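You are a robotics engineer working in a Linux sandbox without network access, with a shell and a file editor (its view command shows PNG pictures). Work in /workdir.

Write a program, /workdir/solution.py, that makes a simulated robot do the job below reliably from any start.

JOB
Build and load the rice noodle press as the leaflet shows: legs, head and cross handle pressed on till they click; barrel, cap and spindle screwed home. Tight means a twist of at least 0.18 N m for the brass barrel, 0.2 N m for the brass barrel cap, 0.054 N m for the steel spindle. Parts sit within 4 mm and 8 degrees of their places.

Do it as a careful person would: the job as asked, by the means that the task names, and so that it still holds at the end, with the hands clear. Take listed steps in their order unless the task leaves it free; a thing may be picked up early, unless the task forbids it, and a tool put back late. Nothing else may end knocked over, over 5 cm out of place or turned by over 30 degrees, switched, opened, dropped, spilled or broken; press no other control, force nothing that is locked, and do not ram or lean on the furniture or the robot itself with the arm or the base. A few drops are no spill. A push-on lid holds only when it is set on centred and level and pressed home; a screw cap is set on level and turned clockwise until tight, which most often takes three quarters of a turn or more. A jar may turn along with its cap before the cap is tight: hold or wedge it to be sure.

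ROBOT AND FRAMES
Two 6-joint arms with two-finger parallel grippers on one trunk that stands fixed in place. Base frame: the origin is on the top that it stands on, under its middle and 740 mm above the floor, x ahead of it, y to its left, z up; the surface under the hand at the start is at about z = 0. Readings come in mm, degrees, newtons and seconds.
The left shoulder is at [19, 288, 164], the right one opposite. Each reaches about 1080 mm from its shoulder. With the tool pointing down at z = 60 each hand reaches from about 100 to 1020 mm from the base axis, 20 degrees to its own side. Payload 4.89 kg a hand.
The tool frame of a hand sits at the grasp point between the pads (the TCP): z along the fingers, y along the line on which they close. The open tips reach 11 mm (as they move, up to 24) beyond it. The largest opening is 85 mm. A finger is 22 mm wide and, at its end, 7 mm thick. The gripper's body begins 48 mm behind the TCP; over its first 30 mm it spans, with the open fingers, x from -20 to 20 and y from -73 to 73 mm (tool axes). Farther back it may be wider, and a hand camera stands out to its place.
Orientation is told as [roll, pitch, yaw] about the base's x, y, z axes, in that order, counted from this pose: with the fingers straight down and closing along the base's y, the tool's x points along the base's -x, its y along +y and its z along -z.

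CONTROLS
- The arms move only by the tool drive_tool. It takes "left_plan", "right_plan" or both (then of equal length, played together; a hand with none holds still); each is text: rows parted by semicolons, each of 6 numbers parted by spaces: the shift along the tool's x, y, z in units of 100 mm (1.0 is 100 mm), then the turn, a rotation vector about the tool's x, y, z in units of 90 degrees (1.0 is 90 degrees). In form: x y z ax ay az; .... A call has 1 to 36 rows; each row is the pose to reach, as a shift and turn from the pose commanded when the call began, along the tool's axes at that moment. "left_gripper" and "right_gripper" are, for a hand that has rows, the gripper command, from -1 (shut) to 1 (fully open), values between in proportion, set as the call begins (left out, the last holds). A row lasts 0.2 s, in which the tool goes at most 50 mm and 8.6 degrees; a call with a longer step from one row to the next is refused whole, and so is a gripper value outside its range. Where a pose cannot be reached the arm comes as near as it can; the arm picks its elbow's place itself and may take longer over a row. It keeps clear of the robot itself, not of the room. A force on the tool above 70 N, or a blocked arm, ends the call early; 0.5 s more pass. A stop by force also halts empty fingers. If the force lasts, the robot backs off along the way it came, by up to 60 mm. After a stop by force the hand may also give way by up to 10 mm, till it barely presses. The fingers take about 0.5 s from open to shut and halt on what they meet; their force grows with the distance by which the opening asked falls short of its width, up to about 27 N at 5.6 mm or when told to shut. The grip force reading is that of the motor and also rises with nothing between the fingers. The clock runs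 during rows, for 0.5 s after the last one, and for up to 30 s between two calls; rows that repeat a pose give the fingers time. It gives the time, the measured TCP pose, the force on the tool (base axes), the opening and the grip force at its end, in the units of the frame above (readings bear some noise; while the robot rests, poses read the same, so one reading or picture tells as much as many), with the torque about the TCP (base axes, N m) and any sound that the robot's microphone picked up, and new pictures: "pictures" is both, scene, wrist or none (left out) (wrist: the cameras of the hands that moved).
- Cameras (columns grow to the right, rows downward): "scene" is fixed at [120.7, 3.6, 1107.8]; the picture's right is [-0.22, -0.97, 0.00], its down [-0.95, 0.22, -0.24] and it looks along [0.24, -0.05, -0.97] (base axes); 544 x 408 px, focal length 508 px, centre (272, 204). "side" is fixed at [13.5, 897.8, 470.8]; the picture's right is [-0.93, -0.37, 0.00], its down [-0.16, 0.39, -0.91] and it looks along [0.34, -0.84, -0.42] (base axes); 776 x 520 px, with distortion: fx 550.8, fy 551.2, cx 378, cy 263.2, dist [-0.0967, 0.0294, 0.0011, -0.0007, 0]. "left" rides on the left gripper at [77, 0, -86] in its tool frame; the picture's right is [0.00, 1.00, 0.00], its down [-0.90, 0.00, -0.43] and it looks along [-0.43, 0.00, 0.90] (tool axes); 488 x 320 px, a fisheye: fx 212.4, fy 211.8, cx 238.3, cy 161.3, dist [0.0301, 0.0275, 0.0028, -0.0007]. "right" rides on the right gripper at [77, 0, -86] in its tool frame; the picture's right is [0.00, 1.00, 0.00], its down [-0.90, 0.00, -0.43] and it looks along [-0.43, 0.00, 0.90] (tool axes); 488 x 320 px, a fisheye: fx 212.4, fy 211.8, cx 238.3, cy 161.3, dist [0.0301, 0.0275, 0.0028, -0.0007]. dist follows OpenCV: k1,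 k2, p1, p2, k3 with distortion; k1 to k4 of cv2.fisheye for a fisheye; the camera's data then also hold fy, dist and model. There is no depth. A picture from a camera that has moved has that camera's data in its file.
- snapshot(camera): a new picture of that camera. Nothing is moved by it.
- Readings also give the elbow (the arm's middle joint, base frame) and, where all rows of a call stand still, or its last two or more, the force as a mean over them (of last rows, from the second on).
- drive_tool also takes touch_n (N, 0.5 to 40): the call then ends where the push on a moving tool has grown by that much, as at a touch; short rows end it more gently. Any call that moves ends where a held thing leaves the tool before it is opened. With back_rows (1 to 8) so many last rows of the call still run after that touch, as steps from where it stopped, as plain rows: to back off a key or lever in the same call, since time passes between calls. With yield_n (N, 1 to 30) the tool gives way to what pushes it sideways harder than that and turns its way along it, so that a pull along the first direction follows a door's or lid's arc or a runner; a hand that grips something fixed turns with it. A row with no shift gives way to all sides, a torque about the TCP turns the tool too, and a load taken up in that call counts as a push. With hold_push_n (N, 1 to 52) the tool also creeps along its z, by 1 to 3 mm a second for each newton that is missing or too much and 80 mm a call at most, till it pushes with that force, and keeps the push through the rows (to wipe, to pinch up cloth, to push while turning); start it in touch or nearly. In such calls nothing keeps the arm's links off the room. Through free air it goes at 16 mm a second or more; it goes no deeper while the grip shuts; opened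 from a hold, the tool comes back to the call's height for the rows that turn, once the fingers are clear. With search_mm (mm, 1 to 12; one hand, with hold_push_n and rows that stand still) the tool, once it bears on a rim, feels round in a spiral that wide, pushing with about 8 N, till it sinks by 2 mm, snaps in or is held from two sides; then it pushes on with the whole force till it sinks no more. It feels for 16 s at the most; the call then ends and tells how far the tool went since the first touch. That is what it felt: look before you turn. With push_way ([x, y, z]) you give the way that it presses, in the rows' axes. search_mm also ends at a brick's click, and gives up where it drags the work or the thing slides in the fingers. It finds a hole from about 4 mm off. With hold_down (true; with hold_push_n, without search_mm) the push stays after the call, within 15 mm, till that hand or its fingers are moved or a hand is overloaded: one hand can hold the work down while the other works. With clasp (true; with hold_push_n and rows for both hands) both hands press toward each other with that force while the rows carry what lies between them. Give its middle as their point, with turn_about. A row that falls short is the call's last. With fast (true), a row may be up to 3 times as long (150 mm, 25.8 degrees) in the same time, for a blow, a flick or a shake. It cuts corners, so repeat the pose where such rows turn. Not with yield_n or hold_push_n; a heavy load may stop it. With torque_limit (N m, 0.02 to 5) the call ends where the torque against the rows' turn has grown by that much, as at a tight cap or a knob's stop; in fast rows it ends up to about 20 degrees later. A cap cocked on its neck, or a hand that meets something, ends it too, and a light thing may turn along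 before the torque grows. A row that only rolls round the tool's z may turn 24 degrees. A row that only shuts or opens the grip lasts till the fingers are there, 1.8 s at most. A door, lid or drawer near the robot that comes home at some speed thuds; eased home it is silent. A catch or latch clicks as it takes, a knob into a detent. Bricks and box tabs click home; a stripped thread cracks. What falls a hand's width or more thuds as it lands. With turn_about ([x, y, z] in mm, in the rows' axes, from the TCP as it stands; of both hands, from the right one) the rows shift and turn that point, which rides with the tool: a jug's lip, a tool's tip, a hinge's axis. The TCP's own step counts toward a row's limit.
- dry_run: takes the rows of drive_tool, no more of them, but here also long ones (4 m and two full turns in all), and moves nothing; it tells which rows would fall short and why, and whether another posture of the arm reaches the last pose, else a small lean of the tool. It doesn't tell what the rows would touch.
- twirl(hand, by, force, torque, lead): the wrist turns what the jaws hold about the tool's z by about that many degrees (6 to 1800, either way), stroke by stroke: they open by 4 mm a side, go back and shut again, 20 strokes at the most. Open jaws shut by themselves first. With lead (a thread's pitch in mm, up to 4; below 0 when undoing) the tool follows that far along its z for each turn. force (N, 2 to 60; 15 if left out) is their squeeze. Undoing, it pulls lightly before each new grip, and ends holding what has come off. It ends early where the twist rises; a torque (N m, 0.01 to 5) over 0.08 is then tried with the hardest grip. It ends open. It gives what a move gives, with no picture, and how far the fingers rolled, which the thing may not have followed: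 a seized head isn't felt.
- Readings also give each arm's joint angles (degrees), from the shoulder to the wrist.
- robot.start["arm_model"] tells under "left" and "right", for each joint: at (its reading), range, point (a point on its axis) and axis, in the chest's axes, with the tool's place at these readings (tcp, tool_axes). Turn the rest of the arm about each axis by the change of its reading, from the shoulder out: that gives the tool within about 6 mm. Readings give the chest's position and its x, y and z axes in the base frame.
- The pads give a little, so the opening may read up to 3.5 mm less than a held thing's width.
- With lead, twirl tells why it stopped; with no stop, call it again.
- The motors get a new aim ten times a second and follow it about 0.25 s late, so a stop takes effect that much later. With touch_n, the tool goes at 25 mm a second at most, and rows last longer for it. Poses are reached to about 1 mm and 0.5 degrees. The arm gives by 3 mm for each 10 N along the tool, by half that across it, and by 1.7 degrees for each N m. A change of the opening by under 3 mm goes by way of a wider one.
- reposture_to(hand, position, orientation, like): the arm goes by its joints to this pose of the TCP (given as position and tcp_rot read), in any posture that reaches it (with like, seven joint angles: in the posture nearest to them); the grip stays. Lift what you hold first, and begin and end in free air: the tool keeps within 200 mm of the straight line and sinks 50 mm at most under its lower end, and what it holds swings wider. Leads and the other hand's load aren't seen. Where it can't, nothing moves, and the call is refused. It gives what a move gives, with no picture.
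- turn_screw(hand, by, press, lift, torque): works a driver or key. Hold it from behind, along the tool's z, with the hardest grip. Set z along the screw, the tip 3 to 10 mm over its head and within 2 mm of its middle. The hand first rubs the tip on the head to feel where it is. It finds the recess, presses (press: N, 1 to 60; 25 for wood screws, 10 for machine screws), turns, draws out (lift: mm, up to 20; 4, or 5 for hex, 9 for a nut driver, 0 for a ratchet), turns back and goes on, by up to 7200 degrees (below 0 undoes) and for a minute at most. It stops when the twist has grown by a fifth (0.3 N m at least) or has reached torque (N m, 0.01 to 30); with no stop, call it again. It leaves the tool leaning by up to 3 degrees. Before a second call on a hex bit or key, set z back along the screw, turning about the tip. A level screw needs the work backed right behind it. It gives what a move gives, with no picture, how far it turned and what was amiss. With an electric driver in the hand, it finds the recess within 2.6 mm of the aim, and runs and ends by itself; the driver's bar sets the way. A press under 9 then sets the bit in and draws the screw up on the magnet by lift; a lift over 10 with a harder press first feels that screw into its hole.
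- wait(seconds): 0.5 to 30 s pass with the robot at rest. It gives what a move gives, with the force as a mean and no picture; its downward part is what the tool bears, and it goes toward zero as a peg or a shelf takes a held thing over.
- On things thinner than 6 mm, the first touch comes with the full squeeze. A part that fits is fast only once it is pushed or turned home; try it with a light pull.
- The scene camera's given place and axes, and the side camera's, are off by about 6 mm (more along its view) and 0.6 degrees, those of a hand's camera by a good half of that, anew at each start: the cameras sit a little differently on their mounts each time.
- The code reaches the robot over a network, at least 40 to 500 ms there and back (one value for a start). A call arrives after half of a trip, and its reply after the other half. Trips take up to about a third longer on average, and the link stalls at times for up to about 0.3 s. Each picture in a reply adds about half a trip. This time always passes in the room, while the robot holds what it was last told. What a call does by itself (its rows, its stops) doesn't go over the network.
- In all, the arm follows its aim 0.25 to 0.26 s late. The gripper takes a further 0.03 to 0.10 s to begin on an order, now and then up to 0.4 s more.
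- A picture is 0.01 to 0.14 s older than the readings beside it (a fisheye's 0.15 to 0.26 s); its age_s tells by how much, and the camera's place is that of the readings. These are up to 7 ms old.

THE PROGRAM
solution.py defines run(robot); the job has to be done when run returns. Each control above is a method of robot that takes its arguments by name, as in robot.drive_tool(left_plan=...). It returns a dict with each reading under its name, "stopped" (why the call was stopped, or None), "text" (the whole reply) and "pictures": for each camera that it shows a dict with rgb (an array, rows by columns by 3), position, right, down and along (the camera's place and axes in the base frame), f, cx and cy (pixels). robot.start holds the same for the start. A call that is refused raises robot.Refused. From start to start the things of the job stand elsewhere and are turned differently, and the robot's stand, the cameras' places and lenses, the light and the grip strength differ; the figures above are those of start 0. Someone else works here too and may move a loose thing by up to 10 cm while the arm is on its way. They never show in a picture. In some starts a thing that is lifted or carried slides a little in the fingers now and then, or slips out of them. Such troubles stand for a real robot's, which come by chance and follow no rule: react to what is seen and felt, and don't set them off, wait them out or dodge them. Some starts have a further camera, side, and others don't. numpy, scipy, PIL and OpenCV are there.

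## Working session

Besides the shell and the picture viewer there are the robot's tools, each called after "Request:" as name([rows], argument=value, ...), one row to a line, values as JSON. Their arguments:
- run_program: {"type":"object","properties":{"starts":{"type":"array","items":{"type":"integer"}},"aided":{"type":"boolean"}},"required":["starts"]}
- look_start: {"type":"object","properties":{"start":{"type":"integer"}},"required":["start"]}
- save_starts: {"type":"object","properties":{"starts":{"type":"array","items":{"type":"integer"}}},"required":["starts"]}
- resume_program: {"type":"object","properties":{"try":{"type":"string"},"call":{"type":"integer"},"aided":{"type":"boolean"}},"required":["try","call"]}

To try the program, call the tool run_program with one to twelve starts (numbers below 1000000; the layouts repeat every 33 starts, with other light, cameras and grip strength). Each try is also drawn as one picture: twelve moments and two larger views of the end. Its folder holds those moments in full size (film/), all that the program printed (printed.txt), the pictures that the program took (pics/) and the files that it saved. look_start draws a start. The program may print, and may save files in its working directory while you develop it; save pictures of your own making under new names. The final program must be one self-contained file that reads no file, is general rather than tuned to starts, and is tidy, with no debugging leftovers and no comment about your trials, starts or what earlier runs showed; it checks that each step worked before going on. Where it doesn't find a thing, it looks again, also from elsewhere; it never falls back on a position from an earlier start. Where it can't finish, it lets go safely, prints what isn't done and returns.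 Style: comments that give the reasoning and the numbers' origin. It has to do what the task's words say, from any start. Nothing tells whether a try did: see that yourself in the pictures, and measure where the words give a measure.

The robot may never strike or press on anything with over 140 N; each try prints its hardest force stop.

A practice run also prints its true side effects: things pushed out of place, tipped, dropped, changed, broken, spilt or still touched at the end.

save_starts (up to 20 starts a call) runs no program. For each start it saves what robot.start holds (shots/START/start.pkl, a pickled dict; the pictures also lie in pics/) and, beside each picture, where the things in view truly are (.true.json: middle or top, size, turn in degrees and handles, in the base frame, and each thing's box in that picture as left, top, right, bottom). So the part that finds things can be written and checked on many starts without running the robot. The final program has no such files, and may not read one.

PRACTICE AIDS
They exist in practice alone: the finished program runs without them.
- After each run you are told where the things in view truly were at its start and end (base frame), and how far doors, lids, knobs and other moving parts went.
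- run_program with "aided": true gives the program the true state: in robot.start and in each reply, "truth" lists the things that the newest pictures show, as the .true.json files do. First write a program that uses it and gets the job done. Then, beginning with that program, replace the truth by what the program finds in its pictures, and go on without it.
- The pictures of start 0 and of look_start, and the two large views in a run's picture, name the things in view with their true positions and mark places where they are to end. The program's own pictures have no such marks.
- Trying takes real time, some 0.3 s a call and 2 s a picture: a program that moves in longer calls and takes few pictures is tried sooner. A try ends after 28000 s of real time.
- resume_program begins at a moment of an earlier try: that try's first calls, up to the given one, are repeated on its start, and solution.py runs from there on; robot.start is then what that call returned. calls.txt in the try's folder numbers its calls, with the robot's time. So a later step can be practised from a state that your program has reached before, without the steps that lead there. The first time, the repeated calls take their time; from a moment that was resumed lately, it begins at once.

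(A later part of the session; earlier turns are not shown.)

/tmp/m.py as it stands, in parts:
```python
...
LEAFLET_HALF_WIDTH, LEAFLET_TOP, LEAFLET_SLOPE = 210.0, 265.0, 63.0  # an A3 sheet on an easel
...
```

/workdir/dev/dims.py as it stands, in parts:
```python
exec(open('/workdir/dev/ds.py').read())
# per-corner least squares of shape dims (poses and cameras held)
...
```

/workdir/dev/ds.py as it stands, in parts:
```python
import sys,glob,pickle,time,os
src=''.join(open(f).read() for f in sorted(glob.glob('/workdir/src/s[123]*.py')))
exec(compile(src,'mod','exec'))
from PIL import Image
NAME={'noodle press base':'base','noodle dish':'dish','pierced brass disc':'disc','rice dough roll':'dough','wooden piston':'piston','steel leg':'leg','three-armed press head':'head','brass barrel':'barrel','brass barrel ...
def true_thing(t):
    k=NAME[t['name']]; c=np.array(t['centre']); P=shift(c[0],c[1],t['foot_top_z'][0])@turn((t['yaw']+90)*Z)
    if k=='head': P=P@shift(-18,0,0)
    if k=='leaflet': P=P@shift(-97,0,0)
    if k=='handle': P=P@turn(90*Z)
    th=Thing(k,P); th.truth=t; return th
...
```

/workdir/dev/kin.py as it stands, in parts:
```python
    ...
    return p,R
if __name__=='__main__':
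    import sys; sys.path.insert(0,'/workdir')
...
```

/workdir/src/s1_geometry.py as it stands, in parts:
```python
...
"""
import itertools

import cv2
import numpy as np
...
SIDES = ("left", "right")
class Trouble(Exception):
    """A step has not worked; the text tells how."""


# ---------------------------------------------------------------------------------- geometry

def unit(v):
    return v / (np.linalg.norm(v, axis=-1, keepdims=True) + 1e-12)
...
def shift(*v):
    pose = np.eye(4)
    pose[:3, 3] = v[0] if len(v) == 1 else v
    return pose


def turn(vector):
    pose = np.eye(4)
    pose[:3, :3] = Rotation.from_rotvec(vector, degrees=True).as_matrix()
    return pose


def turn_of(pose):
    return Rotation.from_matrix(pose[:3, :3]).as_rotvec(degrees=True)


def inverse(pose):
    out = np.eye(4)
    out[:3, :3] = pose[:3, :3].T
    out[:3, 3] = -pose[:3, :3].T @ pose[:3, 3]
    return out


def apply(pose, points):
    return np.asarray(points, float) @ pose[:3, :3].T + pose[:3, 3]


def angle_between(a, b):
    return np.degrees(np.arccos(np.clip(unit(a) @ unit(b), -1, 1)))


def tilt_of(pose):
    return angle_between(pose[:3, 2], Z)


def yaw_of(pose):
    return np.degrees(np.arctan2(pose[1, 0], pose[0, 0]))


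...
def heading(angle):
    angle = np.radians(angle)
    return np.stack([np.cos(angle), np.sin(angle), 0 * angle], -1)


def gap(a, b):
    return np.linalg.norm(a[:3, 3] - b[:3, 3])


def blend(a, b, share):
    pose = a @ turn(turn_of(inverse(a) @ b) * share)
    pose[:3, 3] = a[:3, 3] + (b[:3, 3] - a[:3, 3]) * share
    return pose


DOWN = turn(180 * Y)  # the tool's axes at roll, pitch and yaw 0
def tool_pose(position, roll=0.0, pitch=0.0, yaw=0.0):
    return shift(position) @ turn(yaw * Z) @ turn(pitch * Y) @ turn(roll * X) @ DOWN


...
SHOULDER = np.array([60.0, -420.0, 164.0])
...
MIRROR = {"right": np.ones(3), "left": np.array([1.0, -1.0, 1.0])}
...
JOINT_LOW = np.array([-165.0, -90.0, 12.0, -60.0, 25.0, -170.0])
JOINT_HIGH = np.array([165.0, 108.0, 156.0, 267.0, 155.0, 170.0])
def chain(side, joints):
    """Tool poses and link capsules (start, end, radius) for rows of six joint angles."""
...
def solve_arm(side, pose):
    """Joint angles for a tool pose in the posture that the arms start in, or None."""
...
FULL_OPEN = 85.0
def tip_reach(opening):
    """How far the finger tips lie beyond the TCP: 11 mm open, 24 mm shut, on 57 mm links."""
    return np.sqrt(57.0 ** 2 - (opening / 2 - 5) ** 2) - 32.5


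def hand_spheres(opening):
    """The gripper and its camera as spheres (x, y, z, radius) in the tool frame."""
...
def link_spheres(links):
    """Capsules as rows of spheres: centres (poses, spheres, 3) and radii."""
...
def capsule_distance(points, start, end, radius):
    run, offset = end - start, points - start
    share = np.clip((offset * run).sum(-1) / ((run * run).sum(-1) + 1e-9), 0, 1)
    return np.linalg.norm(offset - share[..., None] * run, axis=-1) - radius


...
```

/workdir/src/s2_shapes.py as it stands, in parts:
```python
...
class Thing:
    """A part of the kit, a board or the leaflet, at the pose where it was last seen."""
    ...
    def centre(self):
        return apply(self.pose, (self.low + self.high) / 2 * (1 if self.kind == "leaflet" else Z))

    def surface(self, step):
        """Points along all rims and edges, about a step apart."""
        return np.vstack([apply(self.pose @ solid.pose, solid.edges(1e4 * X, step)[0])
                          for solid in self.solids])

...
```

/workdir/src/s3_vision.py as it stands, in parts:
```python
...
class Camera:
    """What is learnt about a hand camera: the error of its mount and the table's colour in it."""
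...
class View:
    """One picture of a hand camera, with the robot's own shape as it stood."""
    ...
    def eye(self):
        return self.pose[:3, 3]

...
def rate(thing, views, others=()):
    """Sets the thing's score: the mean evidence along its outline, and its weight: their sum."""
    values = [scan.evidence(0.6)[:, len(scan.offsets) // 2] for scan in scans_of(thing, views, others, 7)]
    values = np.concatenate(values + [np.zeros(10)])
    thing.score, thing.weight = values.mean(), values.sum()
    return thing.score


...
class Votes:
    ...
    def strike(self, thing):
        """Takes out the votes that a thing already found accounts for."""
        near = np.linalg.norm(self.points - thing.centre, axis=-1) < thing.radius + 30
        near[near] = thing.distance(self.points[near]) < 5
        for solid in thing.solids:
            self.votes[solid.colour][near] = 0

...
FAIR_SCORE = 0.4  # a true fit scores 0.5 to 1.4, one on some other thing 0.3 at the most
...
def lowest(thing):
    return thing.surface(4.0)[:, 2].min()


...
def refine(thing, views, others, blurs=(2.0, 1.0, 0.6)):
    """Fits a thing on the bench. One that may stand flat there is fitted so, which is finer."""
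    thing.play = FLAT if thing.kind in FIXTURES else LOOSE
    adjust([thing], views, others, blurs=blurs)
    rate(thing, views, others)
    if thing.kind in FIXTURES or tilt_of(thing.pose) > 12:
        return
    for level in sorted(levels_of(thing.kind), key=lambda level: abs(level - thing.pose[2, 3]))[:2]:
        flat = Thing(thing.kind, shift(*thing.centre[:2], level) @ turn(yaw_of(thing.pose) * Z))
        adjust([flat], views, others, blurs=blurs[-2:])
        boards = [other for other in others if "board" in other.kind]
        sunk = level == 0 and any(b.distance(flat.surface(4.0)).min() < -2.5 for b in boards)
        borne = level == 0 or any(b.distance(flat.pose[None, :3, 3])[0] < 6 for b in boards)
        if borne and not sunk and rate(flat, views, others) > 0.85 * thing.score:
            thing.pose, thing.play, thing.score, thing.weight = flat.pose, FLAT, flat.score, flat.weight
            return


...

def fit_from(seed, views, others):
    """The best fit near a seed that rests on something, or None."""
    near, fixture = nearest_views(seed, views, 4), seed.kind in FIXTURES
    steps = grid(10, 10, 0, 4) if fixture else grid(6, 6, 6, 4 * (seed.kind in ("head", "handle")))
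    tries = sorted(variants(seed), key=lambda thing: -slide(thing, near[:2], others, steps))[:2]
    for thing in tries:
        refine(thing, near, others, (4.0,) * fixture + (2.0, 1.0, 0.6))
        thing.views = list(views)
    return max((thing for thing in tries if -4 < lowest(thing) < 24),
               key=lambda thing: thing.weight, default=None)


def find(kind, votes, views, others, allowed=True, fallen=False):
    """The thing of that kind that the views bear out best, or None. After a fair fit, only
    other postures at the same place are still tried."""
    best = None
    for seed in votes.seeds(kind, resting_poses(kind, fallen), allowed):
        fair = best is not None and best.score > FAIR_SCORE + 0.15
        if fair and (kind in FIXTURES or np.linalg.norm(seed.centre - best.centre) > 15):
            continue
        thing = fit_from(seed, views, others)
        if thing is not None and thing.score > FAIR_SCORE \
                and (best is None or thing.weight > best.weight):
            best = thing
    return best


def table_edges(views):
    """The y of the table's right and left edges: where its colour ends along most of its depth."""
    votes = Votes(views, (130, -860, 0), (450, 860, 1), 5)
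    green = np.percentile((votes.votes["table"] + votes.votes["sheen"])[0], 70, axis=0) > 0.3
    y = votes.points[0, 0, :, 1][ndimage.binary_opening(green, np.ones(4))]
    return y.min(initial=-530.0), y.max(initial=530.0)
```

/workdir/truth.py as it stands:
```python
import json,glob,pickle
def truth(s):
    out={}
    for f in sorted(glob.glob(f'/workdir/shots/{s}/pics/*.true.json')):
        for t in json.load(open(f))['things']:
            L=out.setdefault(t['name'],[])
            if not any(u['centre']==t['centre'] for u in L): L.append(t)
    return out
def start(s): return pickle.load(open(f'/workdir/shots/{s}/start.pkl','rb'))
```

View /tmp/a.png

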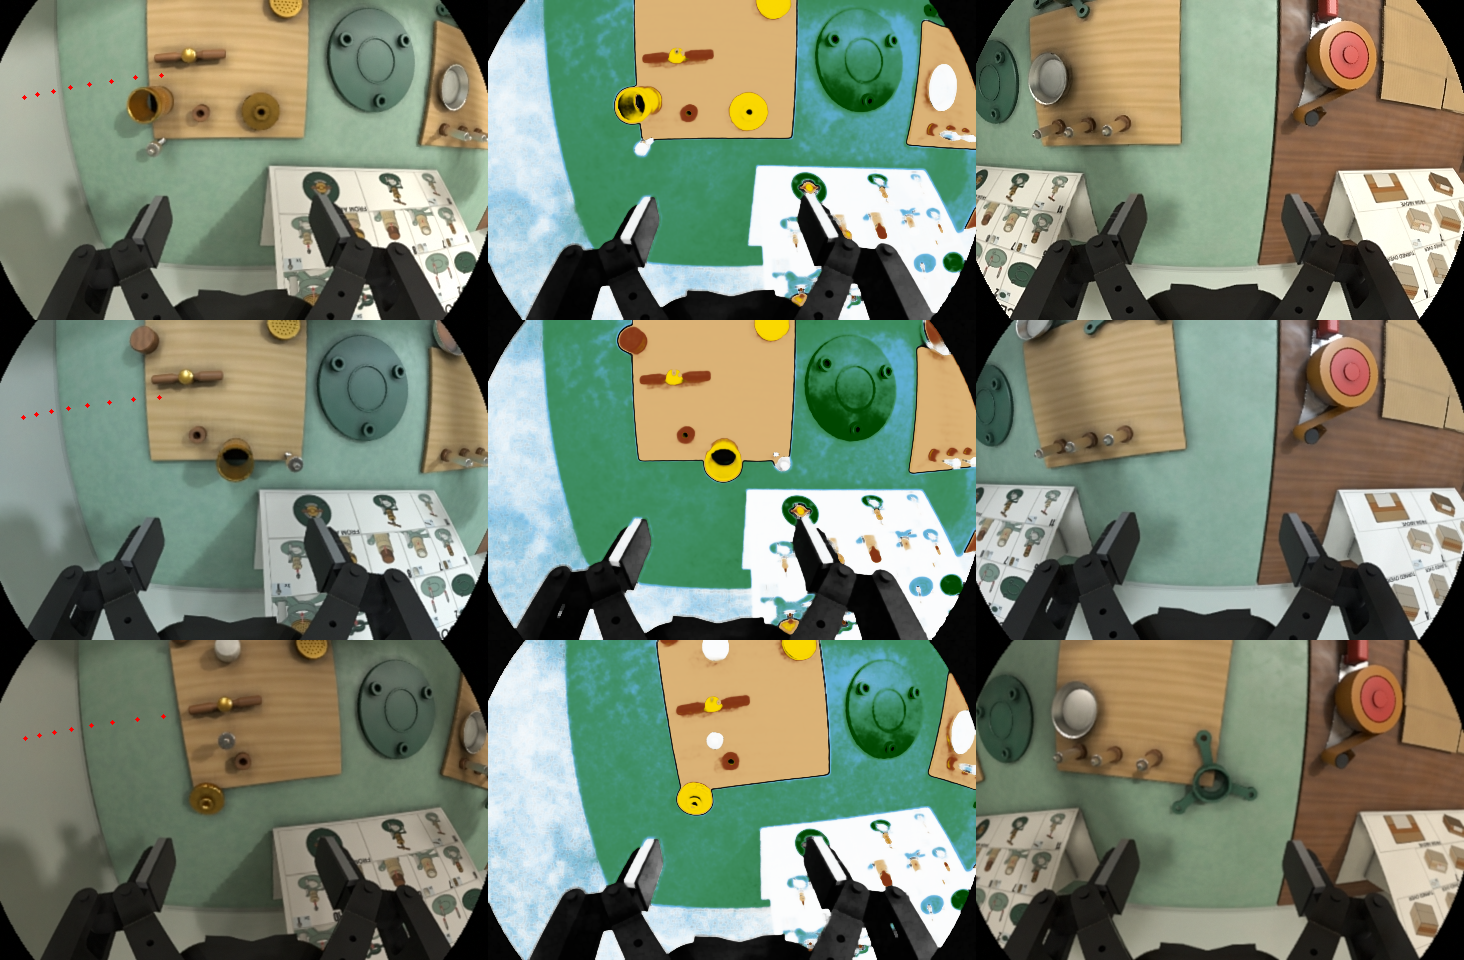

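```bash
cd /workdir && python3 - <<'E'
s=open('/workdir/src/s3_vision.py').read()
s=s.replace('''    green = np.percentile((votes.votes["table"] + votes.votes["sheen"])[0], 70, axis=0) > 0.3
    y = votes.points[0, 0, :, 1][ndimage.binary_opening(green, np.ones(4))]
    return y.min(initial=-530.0), y.max(initial=530.0)
''','''    green = np.percentile(votes.votes["table"][0], 75, axis=0) > 0.3
    y = votes.points[0, 0, :, 1][ndimage.binary_opening(green, np.ones(4))]
    return y.min(initial=-520.0), y.max(initial=480.0)
''')
s=s.replace('''    if thing.kind in FIXTURES or tilt_of(thing.pose) > 12:
        return''','''    if thing.kind in FIXTURES or tilt_of(thing.pose) > 25:
        return''')
s=s.replace("rate(flat, views, others) > 0.85 * thing.score","rate(flat, views, others) > 0.8 * thing.score")
s=s.replace('''        near = np.linalg.norm(self.points - thing.centre, axis=-1) < thing.radius + 30
        near[near] = thing.distance(self.points[near]) < 5
''','''        near = np.linalg.norm((self.points - thing.centre)[..., :2], axis=-1) < thing.radius + 10
        lowered = np.minimum(self.points[near], (np.inf, np.inf, thing.centre[2]))
        near[near] = np.minimum(thing.distance(self.points[near]), thing.distance(lowered)) < 5
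''')
s=s.replace('''def fit_from(seed, views, others):
    """The best fit near a seed that rests on something, or None."""''','''def plausible(thing, others):
    """Whether a thing is borne out by the pictures, rests on the bench and is in nothing else."""
    points = thing.surface(4.0)
    return thing.score > FAIR_SCORE and -4 < points[:, 2].min() < 26 and not any(
        (other.distance(points) < -4).mean() > 0.1
        or np.linalg.norm(other.centre - thing.centre) < 0.7 * min(other.radius, thing.radius, 40)
        and other.kind not in FIXTURES for other in others)


def fit_from(seed, views, others):
    """The best fit near a seed."""''')
s=s.replace('''    return max((thing for thing in tries if -4 < lowest(thing) < 24),
               key=lambda thing: thing.weight, default=None)
''','''    return max(tries, key=lambda thing: thing.weight)
''')
s=s.replace("best.score > FAIR_SCORE + 0.15","best.score > FAIR_SCORE + 0.1")
s=s.replace('''        if thing is not None and thing.score > FAIR_SCORE \\
                and (best is None or thing.weight > best.weight):''','''        if plausible(thing, others) and (best is None or thing.weight > best.weight):''')
open('/workdir/src/s3_vision.py','w').write(s)
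E
cat > src/s4_motion.py <<'E'


# ---------------------------------------------------------------------------------- the room

# The camera mast between the arms, as capsules: foot, plate, pole.
MAST = [((0, 0, 0), (0, 0, 40), 52), ((-85, 0, 100), (52, 0, 100), 32),
        ((0, 0, 105), (-180, 0, 850), 20)]
BACK_WALL, SHELF_FRONT, SHELF_UNDER = 730.0, 400.0, 650.0
LEAFLET_TOP = 265.0
SAFE_HEIGHT = 95.0  # over the tallest loose part: the legs in their holders reach 86


class Room:
    """What the arms have to keep clear of. Until they are seen, walls and leaflet count as near."""

    def __init__(self):
        self.right_edge, self.left_edge = -545.0, 620.0
        self.things = {}

    def fixed_distance(self, points):
        x, y, z = np.moveaxis(points, -1, 0)
        # A wall stands just behind the table's right edge; on the left lies another's work.
        distance = np.minimum(y - self.right_edge + 10, BACK_WALL - x)
        distance = np.minimum(distance, np.maximum(self.left_edge + 70 - y,
                                                   z - np.where(x > 440, LEAFLET_TOP, 130)))
        distance = np.minimum(distance, np.maximum(SHELF_FRONT - x, SHELF_UNDER - z))
        for start, end, radius in MAST:
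            mast = capsule_distance(points, np.array(start, float), np.array(end, float), radius)
            distance = np.minimum(distance, mast - 8)
        leaflet = self.things.get("leaflet")
        pose, half_width = (leaflet.pose, 210) if leaflet else (shift(460, 0, 0), 400)
        x, y, z = np.moveaxis(apply(inverse(pose), points), -1, 0)
        slope = np.radians(LEAFLET_SLOPE)
        easel = np.maximum(np.maximum(z * np.cos(slope) - x * np.sin(slope), z - LEAFLET_TOP),
                           np.abs(y) - half_width)
        return np.minimum(distance, easel + 8)

    def thing_distance(self, points, radii, skip=()):
        """How far each row of spheres stays from the table and the things on it."""
        distance = points[..., 2] - radii
        for name, thing in self.things.items():
            near = np.linalg.norm(points - thing.centre, axis=-1) < thing.radius + radii + 40
            if name not in skip and name != "leaflet" and near.any():
                sizes = np.broadcast_to(radii, near.shape)[near]
                distance[near] = np.minimum(distance[near],
                                            thing.distance(points[near], sizes + 30) - sizes)
        return distance.min(1)


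# ---------------------------------------------------------------------------------- moving

ROW_MM, ROW_DEGREES, ROWS = 45.0, 8.0, 36  # just under what one row and one call may hold
CAMERA_PLACE = np.array([77.0, 0.0, -86.0])  # in the tool frame
SIGHT = np.array([-0.36, 0.0, 0.933])  # a line of sight well clear of the fingers
SELF_MARGIN = 37.0  # the controller halts the hand up to 35 mm off its own shoulder
PARK = solve_arm("right", tool_pose([330, -420, 400]))  # high, and short of the shelf


class Arm:
    """One arm: its readings, its commanded pose and moves that keep clear of the room."""

    def __init__(self, robot, side, room, readings):
        self.robot, self.side, self.room, self.readings = robot, side, room, readings
        self.other = None
        self.camera = Camera()
        self.aim = self.pose
        self.load = None  # the name of the part in the fingers
        self.hold = np.eye(4)  # that part's pose in the tool frame
        self.random = np.random.default_rng(0)

    def read(self, name):
        return self.readings[f"{self.side}_{name}"]

    @property
    def pose(self):
        return tool_pose(self.read("position"), *self.read("tcp_rot"))

    @property
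    def joints(self):
        return np.delete(self.read("joint angles"), 2)  # the third reading is no joint

    @property
    def opening(self):
        return float(np.clip(self.read("grip_width"), 0, FULL_OPEN))

    @property
    def force(self):
        return np.array(self.read("contact_force"))

    def call(self, control, **arguments):
        """Calls a control and keeps its readings. Joints snap as they take and pop as they give."""
        reply = getattr(self.robot, control)(**arguments)
        self.readings.update(reply)
        sounds = "".join(line for line in reply["text"].splitlines() if line.startswith("heard"))
        self.readings["clicked"] += sounds.count("snap") - sounds.count("pop")
        reply["snapped"] = "snap" in sounds
        if self.load:
            self.room.things[self.load].pose = self.pose @ self.hold
        return reply

    def look(self):
        picture = self.call("snapshot", camera=self.side)["pictures"][self.side]
        spheres = []
        for arm in (self, self.other):
            hand = hand_spheres(arm.opening) + (0, 0, 0, 1.5)
            hand = hand[hand[:, 0] < 50] if arm is self else hand
            centres, radii = link_spheres(chain(arm.side, arm.joints)[1][:6 if arm is self else 9])
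            spheres += [np.c_[apply(arm.pose, hand[:, :3]), hand[:, 3]], np.c_[centres[0], radii]]
        return View(picture, self.camera, np.vstack(spheres))

    def clearance(self, joints, opening=None, skip=(), planning=False):
        """For each row of joints: the slack left over the margins to robot and room, the
        distance to the things, and the height. Plans count on the other arm being parked."""
        tool, links = chain(self.side, joints)
        hand = hand_spheres(self.opening if opening is None else opening)
        if self.load and not planning:
            load = Thing(self.room.things[self.load].kind, self.hold).surface(14.0)
            hand = np.vstack([hand, np.c_[load, np.ones(len(load))]])
        centres, radii = link_spheres(links[2:])
        carried = np.einsum("nij,kj->nki", tool[:, :3, :3], hand[:, :3]) + tool[:, None, :3, 3]
        centres, radii = np.concatenate([centres, carried], 1), np.r_[radii, hand[:, 3]]
        slack = (self.room.fixed_distance(centres) - radii).min(1) - 12
        # The hand with the last wrist housing against foot and upper arm, and against the forearm.
        for count, margin, own in ((len(hand) + 5, SELF_MARGIN, links[:4]), (len(hand), 15, links[5:6])):
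            for start, end, radius in own:
                apart = capsule_distance(centres[:, -count:], start[:, None], end[:, None], radius)
                slack = np.minimum(slack, (apart - radii[-count:]).min(1) - margin)
        tool, others = chain(self.other.side, PARK if planning else self.other.joints)
        others = [(a[0], b[0], r) for a, b, r in others]
        others.append((apply(tool[0], (0, 0, -80)), apply(tool[0], (0, 0, -30)), 95))
        for start, end, radius in others:
            apart = capsule_distance(centres, start, end, radius) - radii
            slack = np.minimum(slack, apart.min(1) - SELF_MARGIN)
        # The larger a sphere, the rougher it stands for the real shape.
        things = self.room.thing_distance(centres, 1.15 * radii - 0.5, (self.load, *skip))
        return slack, things, (centres[..., 2] - radii).min(1)

    def route(self, goal, opening):
        """Joint angles along a free way to the goal: direct, or by one or two poses between."""
        start = self.joints
        slack, things, height = self.clearance(np.array([start, goal]), opening)
        least = (min(0, slack.min()) - 1, min(25, 0.8 * things.min() - 1),
                 min(SAFE_HEIGHT, height.min() - 2))

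        def between(a, b, step):
            return np.linspace(a, b, int(np.abs(b - a).max() / step) + 2)

        def clear(rows):
            return np.all([v >= b for v, b in zip(self.clearance(rows, opening), least)], 0)

        def free(a, b):
            return clear(between(a, b, 12)).all() and clear(between(a, b, 2)).all()

        def way(*points):
            return np.vstack([between(a, b, 0.5) for a, b in zip(points, points[1:])])

        if free(start, goal):
            return way(start, goal)
        ends = chain(self.side, np.array([start, goal]))[0]
        vias = [solve_arm(self.side, shift(0, 0, up) @ end @ shift(0, 0, -back))
                for end in ends for up, back in ((40, 0), (100, 0), (0, 50), (50, 50))]
        for _ in range(300):
            share = self.random.uniform(-0.1, 1.1)
            place = blend(*ends, share)[:3, 3] + self.random.normal(0, 70, 3) + 50 * Z
            vias.append(solve_arm(self.side, tool_pose(place, *self.random.normal(0, 14, 2))))
            if vias[-1] is not None:
                vias[-1][5] = start[5] + (goal[5] - start[5]) * self.random.uniform()
        vias = np.array([via for via in vias if via is not None])
        vias = sorted(vias[clear(vias)],
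                      key=lambda q: np.linalg.norm(q - start) + np.linalg.norm(q - goal))
        from_start, to_goal = [], []
        for via in vias[:70]:
            first, second = free(start, via), free(via, goal)
            if first and second:
                return way(start, via, goal)
            from_start += [via] * first
            to_goal += [via] * second
        for a, b in itertools.product(from_start[:10], to_goal[:10]):
            if free(a, b):
                return way(start, a, b, goal)
        raise Trouble(f"the {self.side} arm finds no free way")

    def drive(self, poses, opening=None, **options):
        """One call of drive_tool through the poses; keeps track of the commanded pose."""
        steps = [inverse(self.aim) @ pose for pose in poses]
        rows = [np.r_[step[:3, 3] / 100, turn_of(step) / 90] for step in steps]
        options[f"{self.side}_plan"] = "; ".join(" ".join(f"{v:.5f}" for v in r) for r in rows)
        if opening is not None:
            options[f"{self.side}_gripper"] = float(np.clip(opening / FULL_OPEN * 2 - 1, -1, 1))
        reply = self.call("drive_tool", **options)
        astray = gap(self.pose, poses[-1]) > 7 + 0.3 * np.linalg.norm(self.force) \
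            or np.linalg.norm(turn_of(inverse(self.pose) @ poses[-1])) > 3 \
            or "out of reach" in reply["text"]
        reply["arrived"] = not (reply["stopped"] or astray)
        self.aim = poses[-1] if reply["arrived"] and "hold_push_n" not in options else self.pose
        if "left the tool" in reply["text"] and self.load:
            raise Slipped(f"the {self.load} has slipped out of the fingers")
        return reply

    def play(self, path, speed=1.0, rest=1, opening=None, **options):
        """Drives along a finely sampled path of poses, easing in and out."""
        steps = [max(gap(a, b) / ROW_MM, np.linalg.norm(turn_of(inverse(a) @ b)) / ROW_DEGREES)
                 for a, b in zip(path, path[1:])]
        done = np.r_[0, np.cumsum(steps)] + 1e-9 * np.arange(len(path))
        count = 1
        while True:
            k = np.arange(count)
            sizes = speed * np.minimum(1, np.minimum((k + 1) / 3, (count - k) / 4))
            if sizes.sum() >= done[-1]:
                break
            count += 1
        marks = np.interp(np.cumsum(sizes) / sizes.sum() * done[-1], done, np.arange(len(path)))
        lows = np.minimum(marks.astype(int), len(path) - 2)
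        poses = [blend(path[low], path[low + 1], mark - low) for low, mark in zip(lows, marks)]
        poses += poses[-1:] * rest
        while True:
            count = 1  # a call's rows are rotation vectors, so it turns by less than half a turn
            while count < min(ROWS, len(poses)) and \
                    np.linalg.norm(turn_of(inverse(self.aim) @ poses[count])) < 170:
                count += 1
            reply = self.drive(poses[:count], opening, **options)
            poses, opening = poses[count:], None
            if not poses or not reply["arrived"]:
                return reply

    def line(self, goal, speed=1.0, **options):
        return self.play([self.aim, goal], speed, **options)

    def go_to(self, joints, opening=None):
        """Goes to these joint angles through free air."""
        for _ in range(3):
            way = self.route(joints, self.opening if opening is None else max(opening, self.opening))
            path = [self.aim, *chain(self.side, way)[0][min(2, len(way) - 1):]]
            if self.play(path, rest=2, opening=opening)["arrived"]:
                return
        raise Trouble(f"the {self.side} arm is stopped on its way")

    def travel(self, goal, opening=None):
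        """Goes to a pose through free air, once the other arm is parked."""
        joints = solve_arm(self.side, goal)
        if joints is None:
            raise Trouble(f"a pose is out of the {self.side} arm's reach")
        self.other.park()
        self.go_to(joints, opening)

    def park(self):
        if np.abs(self.joints - PARK)[:5].max() > 3:
            self.go_to(PARK)

    def settle(self, goal, within=0.6):
        """The joints stick by a few mm after a move; small nudges take that out."""
        for _ in range(3):
            miss = inverse(self.pose) @ goal
            if np.linalg.norm(miss[:3, 3]) < within and np.linalg.norm(turn_of(miss)) < 0.6:
                break
            nudge = blend(np.eye(4), miss, 0.7)
            if np.linalg.norm(turn_of(miss)) < 0.45:
                nudge[:3, :3] = np.eye(3)
            self.line(self.aim @ nudge, 0.1, rest=0)

    def set_opening(self, opening):
        return self.drive([self.aim], opening)

    def back_off(self, distance=70.0):
        """Draws the hand back along its fingers, as far as that is free."""
        for share in (1, 0.7, 0.4):
            goal = self.aim @ shift(0, 0, -share * distance)
            joints = solve_arm(self.side, goal)
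            if joints is not None and self.clearance(joints)[0][0] > -3:
                return self.line(goal, 0.4, rest=2)
        return self.line(shift(0, 0, 0.6 * distance) @ self.aim, 0.4, rest=2)

    def viewpoint(self, target, seen_from=(), distance=205.0):
        """The cost and the tool pose of a look at the target, from a direction well apart from
        those in seen_from."""
        choices = []
        for yaw, pitch in itertools.product(range(0, 360, 20), (0, 15, 30, 45, -15, -30)):
            pose = tool_pose(np.zeros(3), 0, pitch, yaw)
            sight = pose[:3, :3] @ SIGHT
            pose[:3, 3] = target - distance * sight - pose[:3, :3] @ CAMERA_PLACE
            pose[:3, 3] -= sight * max(0, (SAFE_HEIGHT + 30 - pose[2, 3]) / -sight[2])
            joints = solve_arm(self.side, pose)
            if joints is not None:
                apart = min((angle_between(sight, old) for old in seen_from), default=45)
                cost = np.abs(joints - self.joints).max() + 8 * max(0, 36 - apart) + abs(pitch)
                choices.append((cost + 4 * max(0, angle_between(sight, -Z) - 35), pose, joints))
        choices.sort(key=lambda choice: choice[0])
        for cost, pose, joints in choices:
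            slack, things, _ = self.clearance(joints, FULL_OPEN, planning=True)
            sight = np.linspace(apply(pose, CAMERA_PLACE), target, 20)[:-3]
            links = chain(self.side, joints)[1][:4] + chain(self.other.side, PARK)[1]
            hidden = any(capsule_distance(sight, a[0], b[0], r).min() < 10 for a, b, r in links)
            if slack[0] > 0 and things[0] > 25 and not hidden \
                    and self.room.fixed_distance(sight).min() > 0 \
                    and self.room.thing_distance(sight[None], np.zeros(1))[0] > 0:
                return cost + 60 * (np.abs(self.other.joints - PARK)[:5].max() > 3), pose
        return np.inf, None
E
python3 - <<'E'
s=open('/workdir/src/s1_geometry.py').read()
s=s.replace('''    """A step has not worked; the text tells how."""
''','''    """A step has not worked; the text tells how."""


class Slipped(Trouble):
    """A part has left the fingers."""
''').replace("import itertools\n","import itertools\nfrom collections import namedtuple\n")
open('/workdir/src/s1_geometry.py','w').write(s)
E
cat > src/s5_planning.py <<'E'


# ---------------------------------------------------------------------------------- planning

# width: between the pads. holds: heights on the part for the grip's middle, each with how far the
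# tips reach past it. seat: the foot's height in the finished press; rim: where it first could
# touch its mate. symmetry: the turns that leave it in its place (15 stands for any).
Part = namedtuple("Part", "width holds seat rim mate symmetry")
PARTS = {
    "leg": Part(17.0, ((50, 14), (42, 6)), 11.0, 21.0, "base", 15),
    "dish": Part(4.0, ((14, 5),), 10.0, 13.0, "base", 15),
    "head": Part(60.4, ((17, 6),), 73.0, 80.0, "base", 120),
    "disc": Part(50.0, ((4, 2.7),), 80.0, 96.0, "head", 15),
    "barrel": Part(50.3, ((54, 10), (42, 8)), 86.0, 96.0, "head", 15),
    "dough": Part(36.4, ((26, 5), (21, 4)), 86.0, 154.0, "barrel", 15),
    "piston": Part(40.4, ((20, 6), (17, 4)), 120.0, 154.0, "barrel", 15),
    "cap": Part(59.8, ((8, 5),), 145.5, 154.0, "barrel", 15),
    "spindle": Part(22.8, ((47, 6), (47, 3.5)), 147.0, 167.5, "cap", 15),
    "handle": Part(22.0, ((9, 6),), 201.0, 211.0, "spindle", 60),
}
# pitch in mm; start: the foot's height where the thread begins; twist: N m that count as tight
# here, the job's figure plus the reading's noise of 0.03 N m and more.
Thread = namedtuple("Thread", "pitch start twist")
THREADS = {"barrel": Thread(2.0, 92.0, 0.25), "cap": Thread(2.0, 151.5, 0.25),
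           "spindle": Thread(5.0, 167.0, 0.10)}
CLICKERS = ("leg", "head", "handle")
SUNK = ("disc", "dough", "piston")  # their seats lie deeper in the press than the fingers can go
DISH_WALL = 34.0  # its slope from the upright; it is too wide for the hand and is pinched there
GAPE, HOVER, FIRST_STROKE = 16.0, 70.0, 72.0

Grasp = namedtuple("Grasp", "hold azimuth tilt flip")
Plan = namedtuple("Plan", "arm grasp place cost")


def grasp_pose(kind, grasp):
    """The tool's pose in the part's frame: closing square to the axis, tilted about that line."""
    height, bite = grasp.hold
    frame = turn(grasp.azimuth * Z) @ shift(0, 0, height)
    if kind == "dish":
        frame = frame @ shift(0, 33.5 + height * np.tan(np.radians(DISH_WALL)), 0) @ turn(-DISH_WALL * X)
    return frame @ turn(grasp.tilt * Y) @ DOWN @ turn(grasp.flip * Z) \
        @ shift(0, 0, bite - tip_reach(PARTS[kind].width))


def let_go_height(kind, tool):
    """How high the part's foot is when it is let go in the press; tool is in the part's frame."""
    part = PARTS[kind]
    if kind in SUNK:
        hand = hand_spheres(part.width)
        return part.rim + 1 - (apply(tool, hand[:, :3])[:, 2] - hand[:, 3]).min()
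    return THREADS[kind].start if kind in THREADS else part.seat


def ways_cost(arm, ways, opening, skip=(), margin=2.0):
    """A cost for each list of tool poses: infinite if one is out of reach or touches something,
    and growing as the hand comes near things, the room or the joints' ends."""
    costs, solved = np.full(len(ways), np.inf), {}
    for k, way in enumerate(ways):
        rows = list(itertools.takewhile(lambda row: row is not None,
                                        (solve_arm(arm.side, pose) for pose in way)))
        if len(rows) == len(way) and np.abs(np.diff(rows, axis=0)).max(initial=0) < 60:
            solved[k] = rows
    if solved:
        rows = np.array(list(solved.values()))
        slack, things, _ = (value.reshape(rows.shape[:2]).min(1) for value in arm.clearance(
            rows.reshape(-1, 6), opening, skip, planning=True))
        ends = np.minimum(rows - JOINT_LOW, JOINT_HIGH - rows).min((1, 2))
        cost = 4 * np.maximum(0, margin + 5 - things) + np.maximum(0, 12 - slack) \
            + 2 * np.maximum(0, 8 - ends) + 0.02 * np.abs(rows[:, 0, 5])
        costs[list(solved)] = np.where((slack > 1) & (things > margin), cost, np.inf)
    return costs


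def pick_costs(arm, name, tools):
    """Coming down open round the part, shutting, and lifting it."""
    width = PARTS[arm.room.things[name].kind].width
    costs = ways_cost(arm, [[tool @ shift(0, 0, -back) for back in (0, 15, 35, HOVER)]
                            for tool in tools], width + GAPE)
    free = np.flatnonzero(np.isfinite(costs))
    lifts = [[shift(0, 0, up) @ tools[k] for up in (0, 40, 90)] for k in free]
    costs[free] = np.maximum(costs[free], ways_cost(arm, lifts, width, (name,), 1.5))
    return costs


def place_costs(arm, name, places, tool, in_press):
    """Coming down on the places with the part, opening and backing off."""
    kind, ways = arm.room.things[name].kind, []
    for place in places:
        down = shift(0, 0, let_go_height(kind, tool) - PARTS[kind].seat if in_press else 0) @ place
        above = 50 + (PARTS[kind].rim - down[2, 3] if in_press else 0)
        ways.append([shift(0, 0, max(above, 45)) @ down @ tool, down @ tool])
        if in_press and kind == "spindle":  # only its thread holds it up, so it is started at once
            ways[-1] += [down @ turn(-share * FIRST_STROKE * Z) @ tool for share in (0.5, 1)]
        ways[-1].append(ways[-1][-1] @ shift(0, 0, -45))
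    return ways_cost(arm, ways, PARTS[kind].width + 10, (name,), -1 if kind in SUNK else 0.5)


def plan_move(arms, name, places, in_press, shunned=()):
    """The cheapest arm and grasp that take the part from where it is to one of the places."""
    thing = arms[0].room.things[name]
    kind, part, best, known = thing.kind, PARTS[thing.kind], Plan(None, None, None, np.inf), {}
    # Dough and piston are alike at both ends, but are then planned with the end up that is up.
    options = []
    for arm, hold, tilt, flip in itertools.product(
            arms, part.holds, range(-90, 91, 15), (0, 180) if kind == "dish" else (0,)):
        reach = np.linalg.norm(thing.centre - SHOULDER * MIRROR[arm.side])
        cost = abs(tilt) + 8 * part.holds.index(hold) + max(0, reach - 450) / 15
        options.append((cost + 40 * shunned.count((arm.side, tilt)), arm, hold, tilt, flip))
    for cost, arm, hold, tilt, flip in sorted(options, key=lambda option: option[0]):
        if cost >= best.cost:
            break
        grasps = [Grasp(hold, azimuth, tilt, flip)
                  for azimuth in range(0, 360, 180 if kind == "handle" else 15)]
        if in_press and kind in SUNK and let_go_height(kind, grasp_pose(kind, grasps[0])) \
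                > part.rim + (4 if kind == "disc" else -4):
            continue
        tools = [thing.pose @ grasp_pose(kind, grasp) for grasp in grasps]
        picks = cost + pick_costs(arm, name, tools)
        picks += [0.2 * angle_between(tool[:3, 2], -Z) for tool in tools]
        for k in np.argsort(picks):
            if picks[k] >= best.cost:
                break
            tool = grasp_pose(kind, grasps[k])
            keys = [(arm.side, hold, *np.rint(4 * (place @ tool)[:3].ravel())) for place in places]
            new = [j for j, key in enumerate(keys) if key not in known]
            known.update(zip([keys[j] for j in new],
                             place_costs(arm, name, [places[j] for j in new], tool, in_press)))
            totals = [picks[k] + known[key] + 0.02 * np.linalg.norm(turn_of(inverse(tools[k]) @ place @ tool))
                      for key, place in zip(keys, places)]
            if min(totals) < best.cost:
                best = Plan(arm, grasps[k], places[np.argmin(totals)], min(totals))
    return best


def free_spots(room, name):
    """Level places on the table or a board with room for the part and the hand, handiest first."""
    thing = room.things[name]
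    spots = np.array(list(itertools.product(range(240, 500, 20), range(-400, 401, 20), (0.0, 12.0))))
    ring = np.vstack([0 * Z, heading(np.arange(0, 360, 30))])
    size = np.hypot(*thing.high[:2]) * 0.8 if tilt_of(thing.pose) < 45 else thing.radius
    under = (spots[:, None] + (size + 8) * ring).reshape(-1, 1, 3)
    level = np.abs(room.thing_distance(under + 6 * Z, np.zeros(1), (name,)) - 6) < 1
    around = spots[:, None] + np.vstack([(size + 32) * ring, size / 2 * ring])
    roomy = (room.thing_distance(around + 22 * Z, np.zeros(1), (name,)) > 9) \
        & (room.fixed_distance(around + 22 * Z).min(1) > 30)
    spots = spots[level.reshape(len(spots), -1).all(1) & roomy]
    handy = np.array([360, np.clip(thing.centre[1], -220, 220), 0])
    return spots[np.argsort(np.linalg.norm(spots - handy, axis=1))]
E
cat > /tmp/p.py <<'E'
import sys,glob,time
sys.path.insert(0,'/workdir')
exec(open('/workdir/dev/ds.py').read().replace("s[123]*","s[12345]*"))
from truth import truth,start
def world(s):
    room=Room(); rd=dict(start(s)); rd['clicked']=0
    arms=[Arm(None,x,room,rd) for x in SIDES]; arms[0].other,arms[1].other=arms[1],arms[0]
    n=0
    for L in truth(s).values():
        for t in L:
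            if t['name'] not in NAME: continue
            th=true_thing(t); k=th.kind
            if t['tilt']>60: th.pose=shift(t['centre'])@turn((t['yaw']+90)*Z)@turn(t['tilt']*Y)@shift(0,0,-th.high[2]/2)
            elif t['tilt']>0:
                b=true_thing(truth(s)['press frame board' if k in('head','dish') else 'press barrel board'][0]); c=th.pose[:3,3].copy(); l=apply(inverse(b.pose),c); j=np.argmax(abs(l[:2])-b.high[:2]); o=b.pose[:3,j]*np.sign(l[j])
                th.pose=shift(c[0],c[1],0)@turn(np.cross(Z,o)*t['tilt'])@turn(yaw_of(th.pose)*Z)@shift(0,0,-th.high[2]/2); th.pose=shift(0,0,-lowest(th))@th.pose
            if k=='leg': n+=1; k=f'leg {n}'
            room.things[k]=th
    room.right_edge=min(-560,room.things['right board'].pose[1,3]-330); room.left_edge=room.right_edge+1205
    return room,arms
if __name__=='__main__':
  for s in range(int(sys.argv[1]),int(sys.argv[2])):
    room,arms=world(s); out=[]; t0=time.time()
    for name in ['leg 1','leg 2','leg 3','dish','head','disc','barrel','dough','piston','cap','spindle','handle']:
        if name not in room.things: out.append(name+' absent'); continue
        th=room.things[name]; p=PARTS[th.kind]; P=room.things['base'].pose@(SOCKETS[int(name[-1])-1] if th.kind=='leg' else turn(90*Z*(name=='handle')))@shift(0,0,p.seat)
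        pl=plan_move(arms,name,[P@turn(a*Z) for a in range(0,360,p.symmetry)],True)
        if pl.arm is None: out.append(f'{name}:NONE@{th.centre.round()}t{tilt_of(th.pose):.0f}')
        elif pl.grasp.tilt or pl.cost>25: out.append(f'{name}:{pl.arm.side[0]}{pl.grasp.tilt}/{pl.cost:.0f}')
        th.pose=P
    print(s,'%.0fs'%(time.time()-t0),*out,flush=True)
E
(OMP_NUM_THREADS=1 python3 /tmp/p.py 0 17 > /tmp/o1 2>&1 & OMP_NUM_THREADS=1 python3 /tmp/p.py 17 33 >/tmp/o2 2>&1; wait; cat /tmp/o1 /tmp/o2)
```

```text
0 6s dish:l0/27 head:l15/33 piston:r15/21 cap:NONE@[ 246. -234.   23.]t0
1 11s dish:NONE@[333.  71.  21.]t0 disc:r15/26 dough:r45/66 piston:r75/92
2 7s head:l30/39 barrel:r30/36 dough:r45/64 cap:NONE@[ 259. -243.   23.]t0
3 6s head:l30/37 piston:r75/98 cap:NONE@[ 166. -218.   23.]t0
4 4s head:l15/26 dough:r15/23 cap:NONE@[ 151. -312.   11.]t0
Traceback (most recent call last):
  File "/tmp/p.py", line 23, in <module>
    room,arms=world(s); out=[]; t0=time.time()
              ~~~~~^^^
  File "/tmp/p.py", line 15, in world
    b=true_thing(truth(s)['press frame board' if k in('head','dish') else 'press barrel board'][0]); c=th.pose[:3,3].copy(); l=apply(inverse(b.pose),c); j=np.argmax(abs(l[:2])-b.high[:2]); o=b.pose[:3,j]*np.sign(l[j])
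                 ~~~~~~~~^^^^^^^^^^^^^^^^^^^^^^^^^^^^^^^^^^^^^^^^^^^^^^^^^^^^^^^^^^^^^^^^^^^^^^
KeyError: 'press frame board'
17 4s head:l30/37 barrel:r15/30
18 6s head:l15/24 barrel:r-45/58 piston:r15/19 spindle:r30/36
19 8s dish:NONE@[227. 291.  21.]t0 head:l15/21 barrel:r15/23 dough:l15/33 spindle:r45/55
20 7s dish:NONE@[531. 395.   9.]t0 head:l30/37 piston:r30/40 spindle:r75/91
21 5s dish:l0/28 head:l30/37 dough:r45/61 piston:r30/38
22 7s dish:NONE@[331. 140.  21.]t0 disc:r15/21 barrel:r30/45 dough:r15/34 piston:r60/85
23 3s head:l15/26 dough:r15/23 piston:r45/57
24 6s head:l45/80 barrel:r-45/58 dough:r15/31 piston:r45/57 spindle:r-15/32
25 8s dish:NONE@[ 96. 235.   9.]t0 head:l30/45 disc:r15/18 barrel:r45/70 dough:r-15/40 handle:r15/29
26 7s dish:l0/47 head:l15/36 dough:r75/114 piston:r15/31 spindle:r15/18
27 7s dish:NONE@[275. 219.  21.]t0 spindle:r30/38
28 6s head:l30/47 disc:r15/18 dough:r15/36 spindle:r30/45 handle:r15/30
Traceback (most recent call last):
  File "/tmp/p.py", line 23, in <module>
    room,arms=world(s); out=[]; t0=time.time()
              ~~~~~^^^
  File "/tmp/p.py", line 15, in world
    b=true_thing(truth(s)['press frame board' if k in('head','dish') else 'press barrel board'][0]); c=th.pose[:3,3].copy(); l=apply(inverse(b.pose),c); j=np.argmax(abs(l[:2])-b.high[:2]); o=b.pose[:3,j]*np.sign(l[j])
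                 ~~~~~~~~^^^^^^^^^^^^^^^^^^^^^^^^^^^^^^^^^^^^^^^^^^^^^^^^^^^^^^^^^^^^^^^^^^^^^^
KeyError: 'press frame board'
```

```bash
cd /workdir && sed -i "s/^    n=0$/    n=0; TT=truth(s)/; s/b=true_thing(truth(s)\['press frame board' if k in('head','dish') else 'press barrel board'\]\[0\])/b=true_thing(TT.get('press frame board' if k in('head','dish') else 'press barrel board',TT['noodle press base'])[0])/" /tmp/p.py && cat > /tmp/q.py <<'E'
import sys; sys.path.insert(0,'/tmp')
from p import *
for s,name in ((0,'cap'),(19,'dish'),(27,'dish')):
    room,arms=world(s)
    for n in ['leg 1','leg 2','leg 3','dish','head','disc','barrel','dough','piston','cap']:
        th=room.things[n]; p=PARTS[th.kind]; P=room.things['base'].pose@(SOCKETS[int(n[-1])-1] if th.kind=='leg' else np.eye(4))@shift(0,0,p.seat)
        if n==name: break
        th.pose=P
    print(s,name,th.pose[:3,3],P[:3,3],yaw_of(P))
    for arm in arms:
        G=[Grasp(p.holds[0],a,0,0) for a in range(0,360,15)]
        print(pick_costs(arm,name,[th.pose@grasp_pose(th.kind,g) for g in G]).round())
        print(place_costs(arm,name,[P@turn(a*Z) for a in range(0,360,15)],grasp_pose(th.kind,G[0]),True).round())
    arm=arms[1 if name=='cap' else 0]
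    for a in range(0,360,45):
        q=solve_arm(arm.side,P@turn(a*Z)@grasp_pose(th.kind,G[0])); q2=solve_arm(arm.side,th.pose@turn(a*Z)@grasp_pose(th.kind,G[0]))
        print(a,q is not None and np.ravel(arm.clearance(q,p.width+10,(name,),True)),q2 is not None and np.ravel(arm.clearance(q2,p.width+16,(),True)))
E
python3 /tmp/q.py
```

```text
0 cap [ 246. -234.   12.] [320.    9.  145.5] -3.0000000000000004
[inf inf inf inf inf inf inf inf inf inf inf inf inf inf inf inf inf inf inf inf inf inf inf inf]
[ 1.  1.  1.  2.  2.  2.  3.  3.  3. inf inf  3.  3.  3.  2.  2.  2.  1.  1.  1.  0.  0.  0.  0.]
[inf inf inf inf inf inf inf inf inf inf inf inf inf inf inf inf inf inf inf inf inf inf inf inf]
[ 1.  1.  0.  0.  0.  1.  1.  1.  1.  2.  2.  2.  3.  3.  7. inf 12.  3.  3.  2.  2.  2.  2.  1.]
0 [115.18   9.8  104.  ] False
45 [115.18   9.8  104.  ] False
90 [ 88.58   9.8  104.  ] False
135 [102.94   9.8  104.  ] False
180 [115.18   9.8  104.  ] False
225 False False
270 [115.18   9.8  104.  ] False
315 [115.18   9.8  104.  ] False
19 dish [227. 291.  12.] [265.  75.  10.] 12.0
[inf inf inf inf inf inf inf inf inf inf inf inf inf inf inf inf inf inf inf inf inf inf inf inf]
[inf inf inf inf inf 15. inf inf 12. inf inf inf 11. 11. 11. 10. 10. inf inf inf 10.  9. 16. inf]
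[inf inf inf inf inf inf inf inf inf inf inf inf inf inf inf inf inf inf inf inf inf inf inf inf]
[inf inf inf inf inf inf inf 10. 10. inf inf inf 12. inf 21. 12. 11. inf inf inf 11. 10. inf inf]
0 False False
45 False False
90 [17.51  3.32 13.35] False
135 [60.84 -3.82 13.35] False
180 [98.5   3.32 13.35] [80.47  1.8  13.82]
225 [86.59  3.32 13.35] [100.16   1.8   13.82]
270 [ 64.75 -12.56  13.35] [89.83  1.8  13.82]
315 [115.22   3.32  13.35] [38.64  1.8  13.82]
27 dish [275. 219.  12.] [283.  37.  10.] 0.0
[inf inf inf inf inf inf inf inf inf inf inf inf inf inf inf inf inf inf inf inf inf inf inf inf]
[24. inf inf inf inf 13. 12. inf inf inf inf inf 11. 11. 11. 11. 10. inf inf inf 10.  9.  9. 10.]
[inf inf inf inf inf inf inf inf inf inf inf inf inf inf inf inf inf inf inf inf inf inf inf inf]
[12. inf inf inf inf 19. 15. 10. 10. inf inf inf 13. inf inf 12. 12. inf inf inf 11. 11. 10. 10.]
0 [103.26   3.32  13.35] [24.92  1.8  13.82]
45 False False
90 [25.29  3.32 13.35] False
135 [46.2  -3.82 13.35] False
180 [67.74  3.32 13.35] [ 73.97 -10.65  13.82]
225 [103.31   3.32  13.35] [94.96  1.8  13.82]
270 [ 90.37 -12.56  13.35] [103.02   1.8   13.82]
315 [135.02   3.32  13.35] [103.83   1.8   13.82]
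```

```bash
cd /workdir && python3 - <<'E'
s=open('/workdir/src/s5_planning.py').read()
s=s.replace('"cap": Part(59.8, ((8, 5),),','"cap": Part(59.8, ((8, 5), (9.5, 3.5), (11.3, 2.5)),')
s=s.replace('"dish": Part(4.0, ((14, 5),),','"dish": Part(0.0, ((14, 5), (15.5, 4)),')
open('/workdir/src/s5_planning.py','w').write(s)
E
cat > /tmp/q.py <<'E'
import sys; sys.path.insert(0,'/tmp')
from p import *
room,arms=world(0); arm=arms[0]
for xy in ((246,-234),(200,-200),(300,-250),(150,-150),(200,-300),(400,-300)):
    q=solve_arm('left',tool_pose([*xy,40])); 
    if q is None: print(xy,None); continue
    tool,links=chain('left',q); c,r=link_spheres(links[2:])
    d=room.fixed_distance(c)-r; k=d.argmin(); o=min((capsule_distance(c,a[0],b[0],rr)-r).min() for a,b,rr in chain('right',PARK)[1])
    print(xy,q,arm.clearance(q,60,(),True)[0],d.min(),c[0,k],o)
print(PARK)
E
python3 /tmp/q.py
```

```text
(246, -234) [ 62.76  35.6   89.88 125.49  90.    62.76] [-57.] 102.31466159245204 [ 42.56 132.74 509.56] 16.75654149562594
(200, -200) [ 65.11  30.73  98.38 129.12  90.    65.11] [-35.09] 111.2497732372124 [ 18.08 161.11 529.31] 1.9126608410221166
(300, -250) [ 59.44  39.22  83.38 122.61  90.    59.44] [-26.84] 107.78454793928188 [ 70.06 113.84 493.24] 63.32301336888608
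(150, -150) [ 67.6   24.46 108.84 133.3   90.    67.6 ] [-5.13] 84.37869879801482 [108.08 -48.3  282.  ] 31.87494887122159
(200, -300) [ 68.47  41.8   78.67 120.48  90.    68.47] [-92.87] 65.85745244879382 [ 27.22 102.52 480.81] -36.95015494559226
(400, -300) [ 55.03  49.91  63.49 113.4   90.    55.03] [14.9] 123.26158362690177 [ 91.84 133.68 376.88] 140.21802282148403
[-29.76 -33.9  105.27  71.37  90.   -29.76]
```

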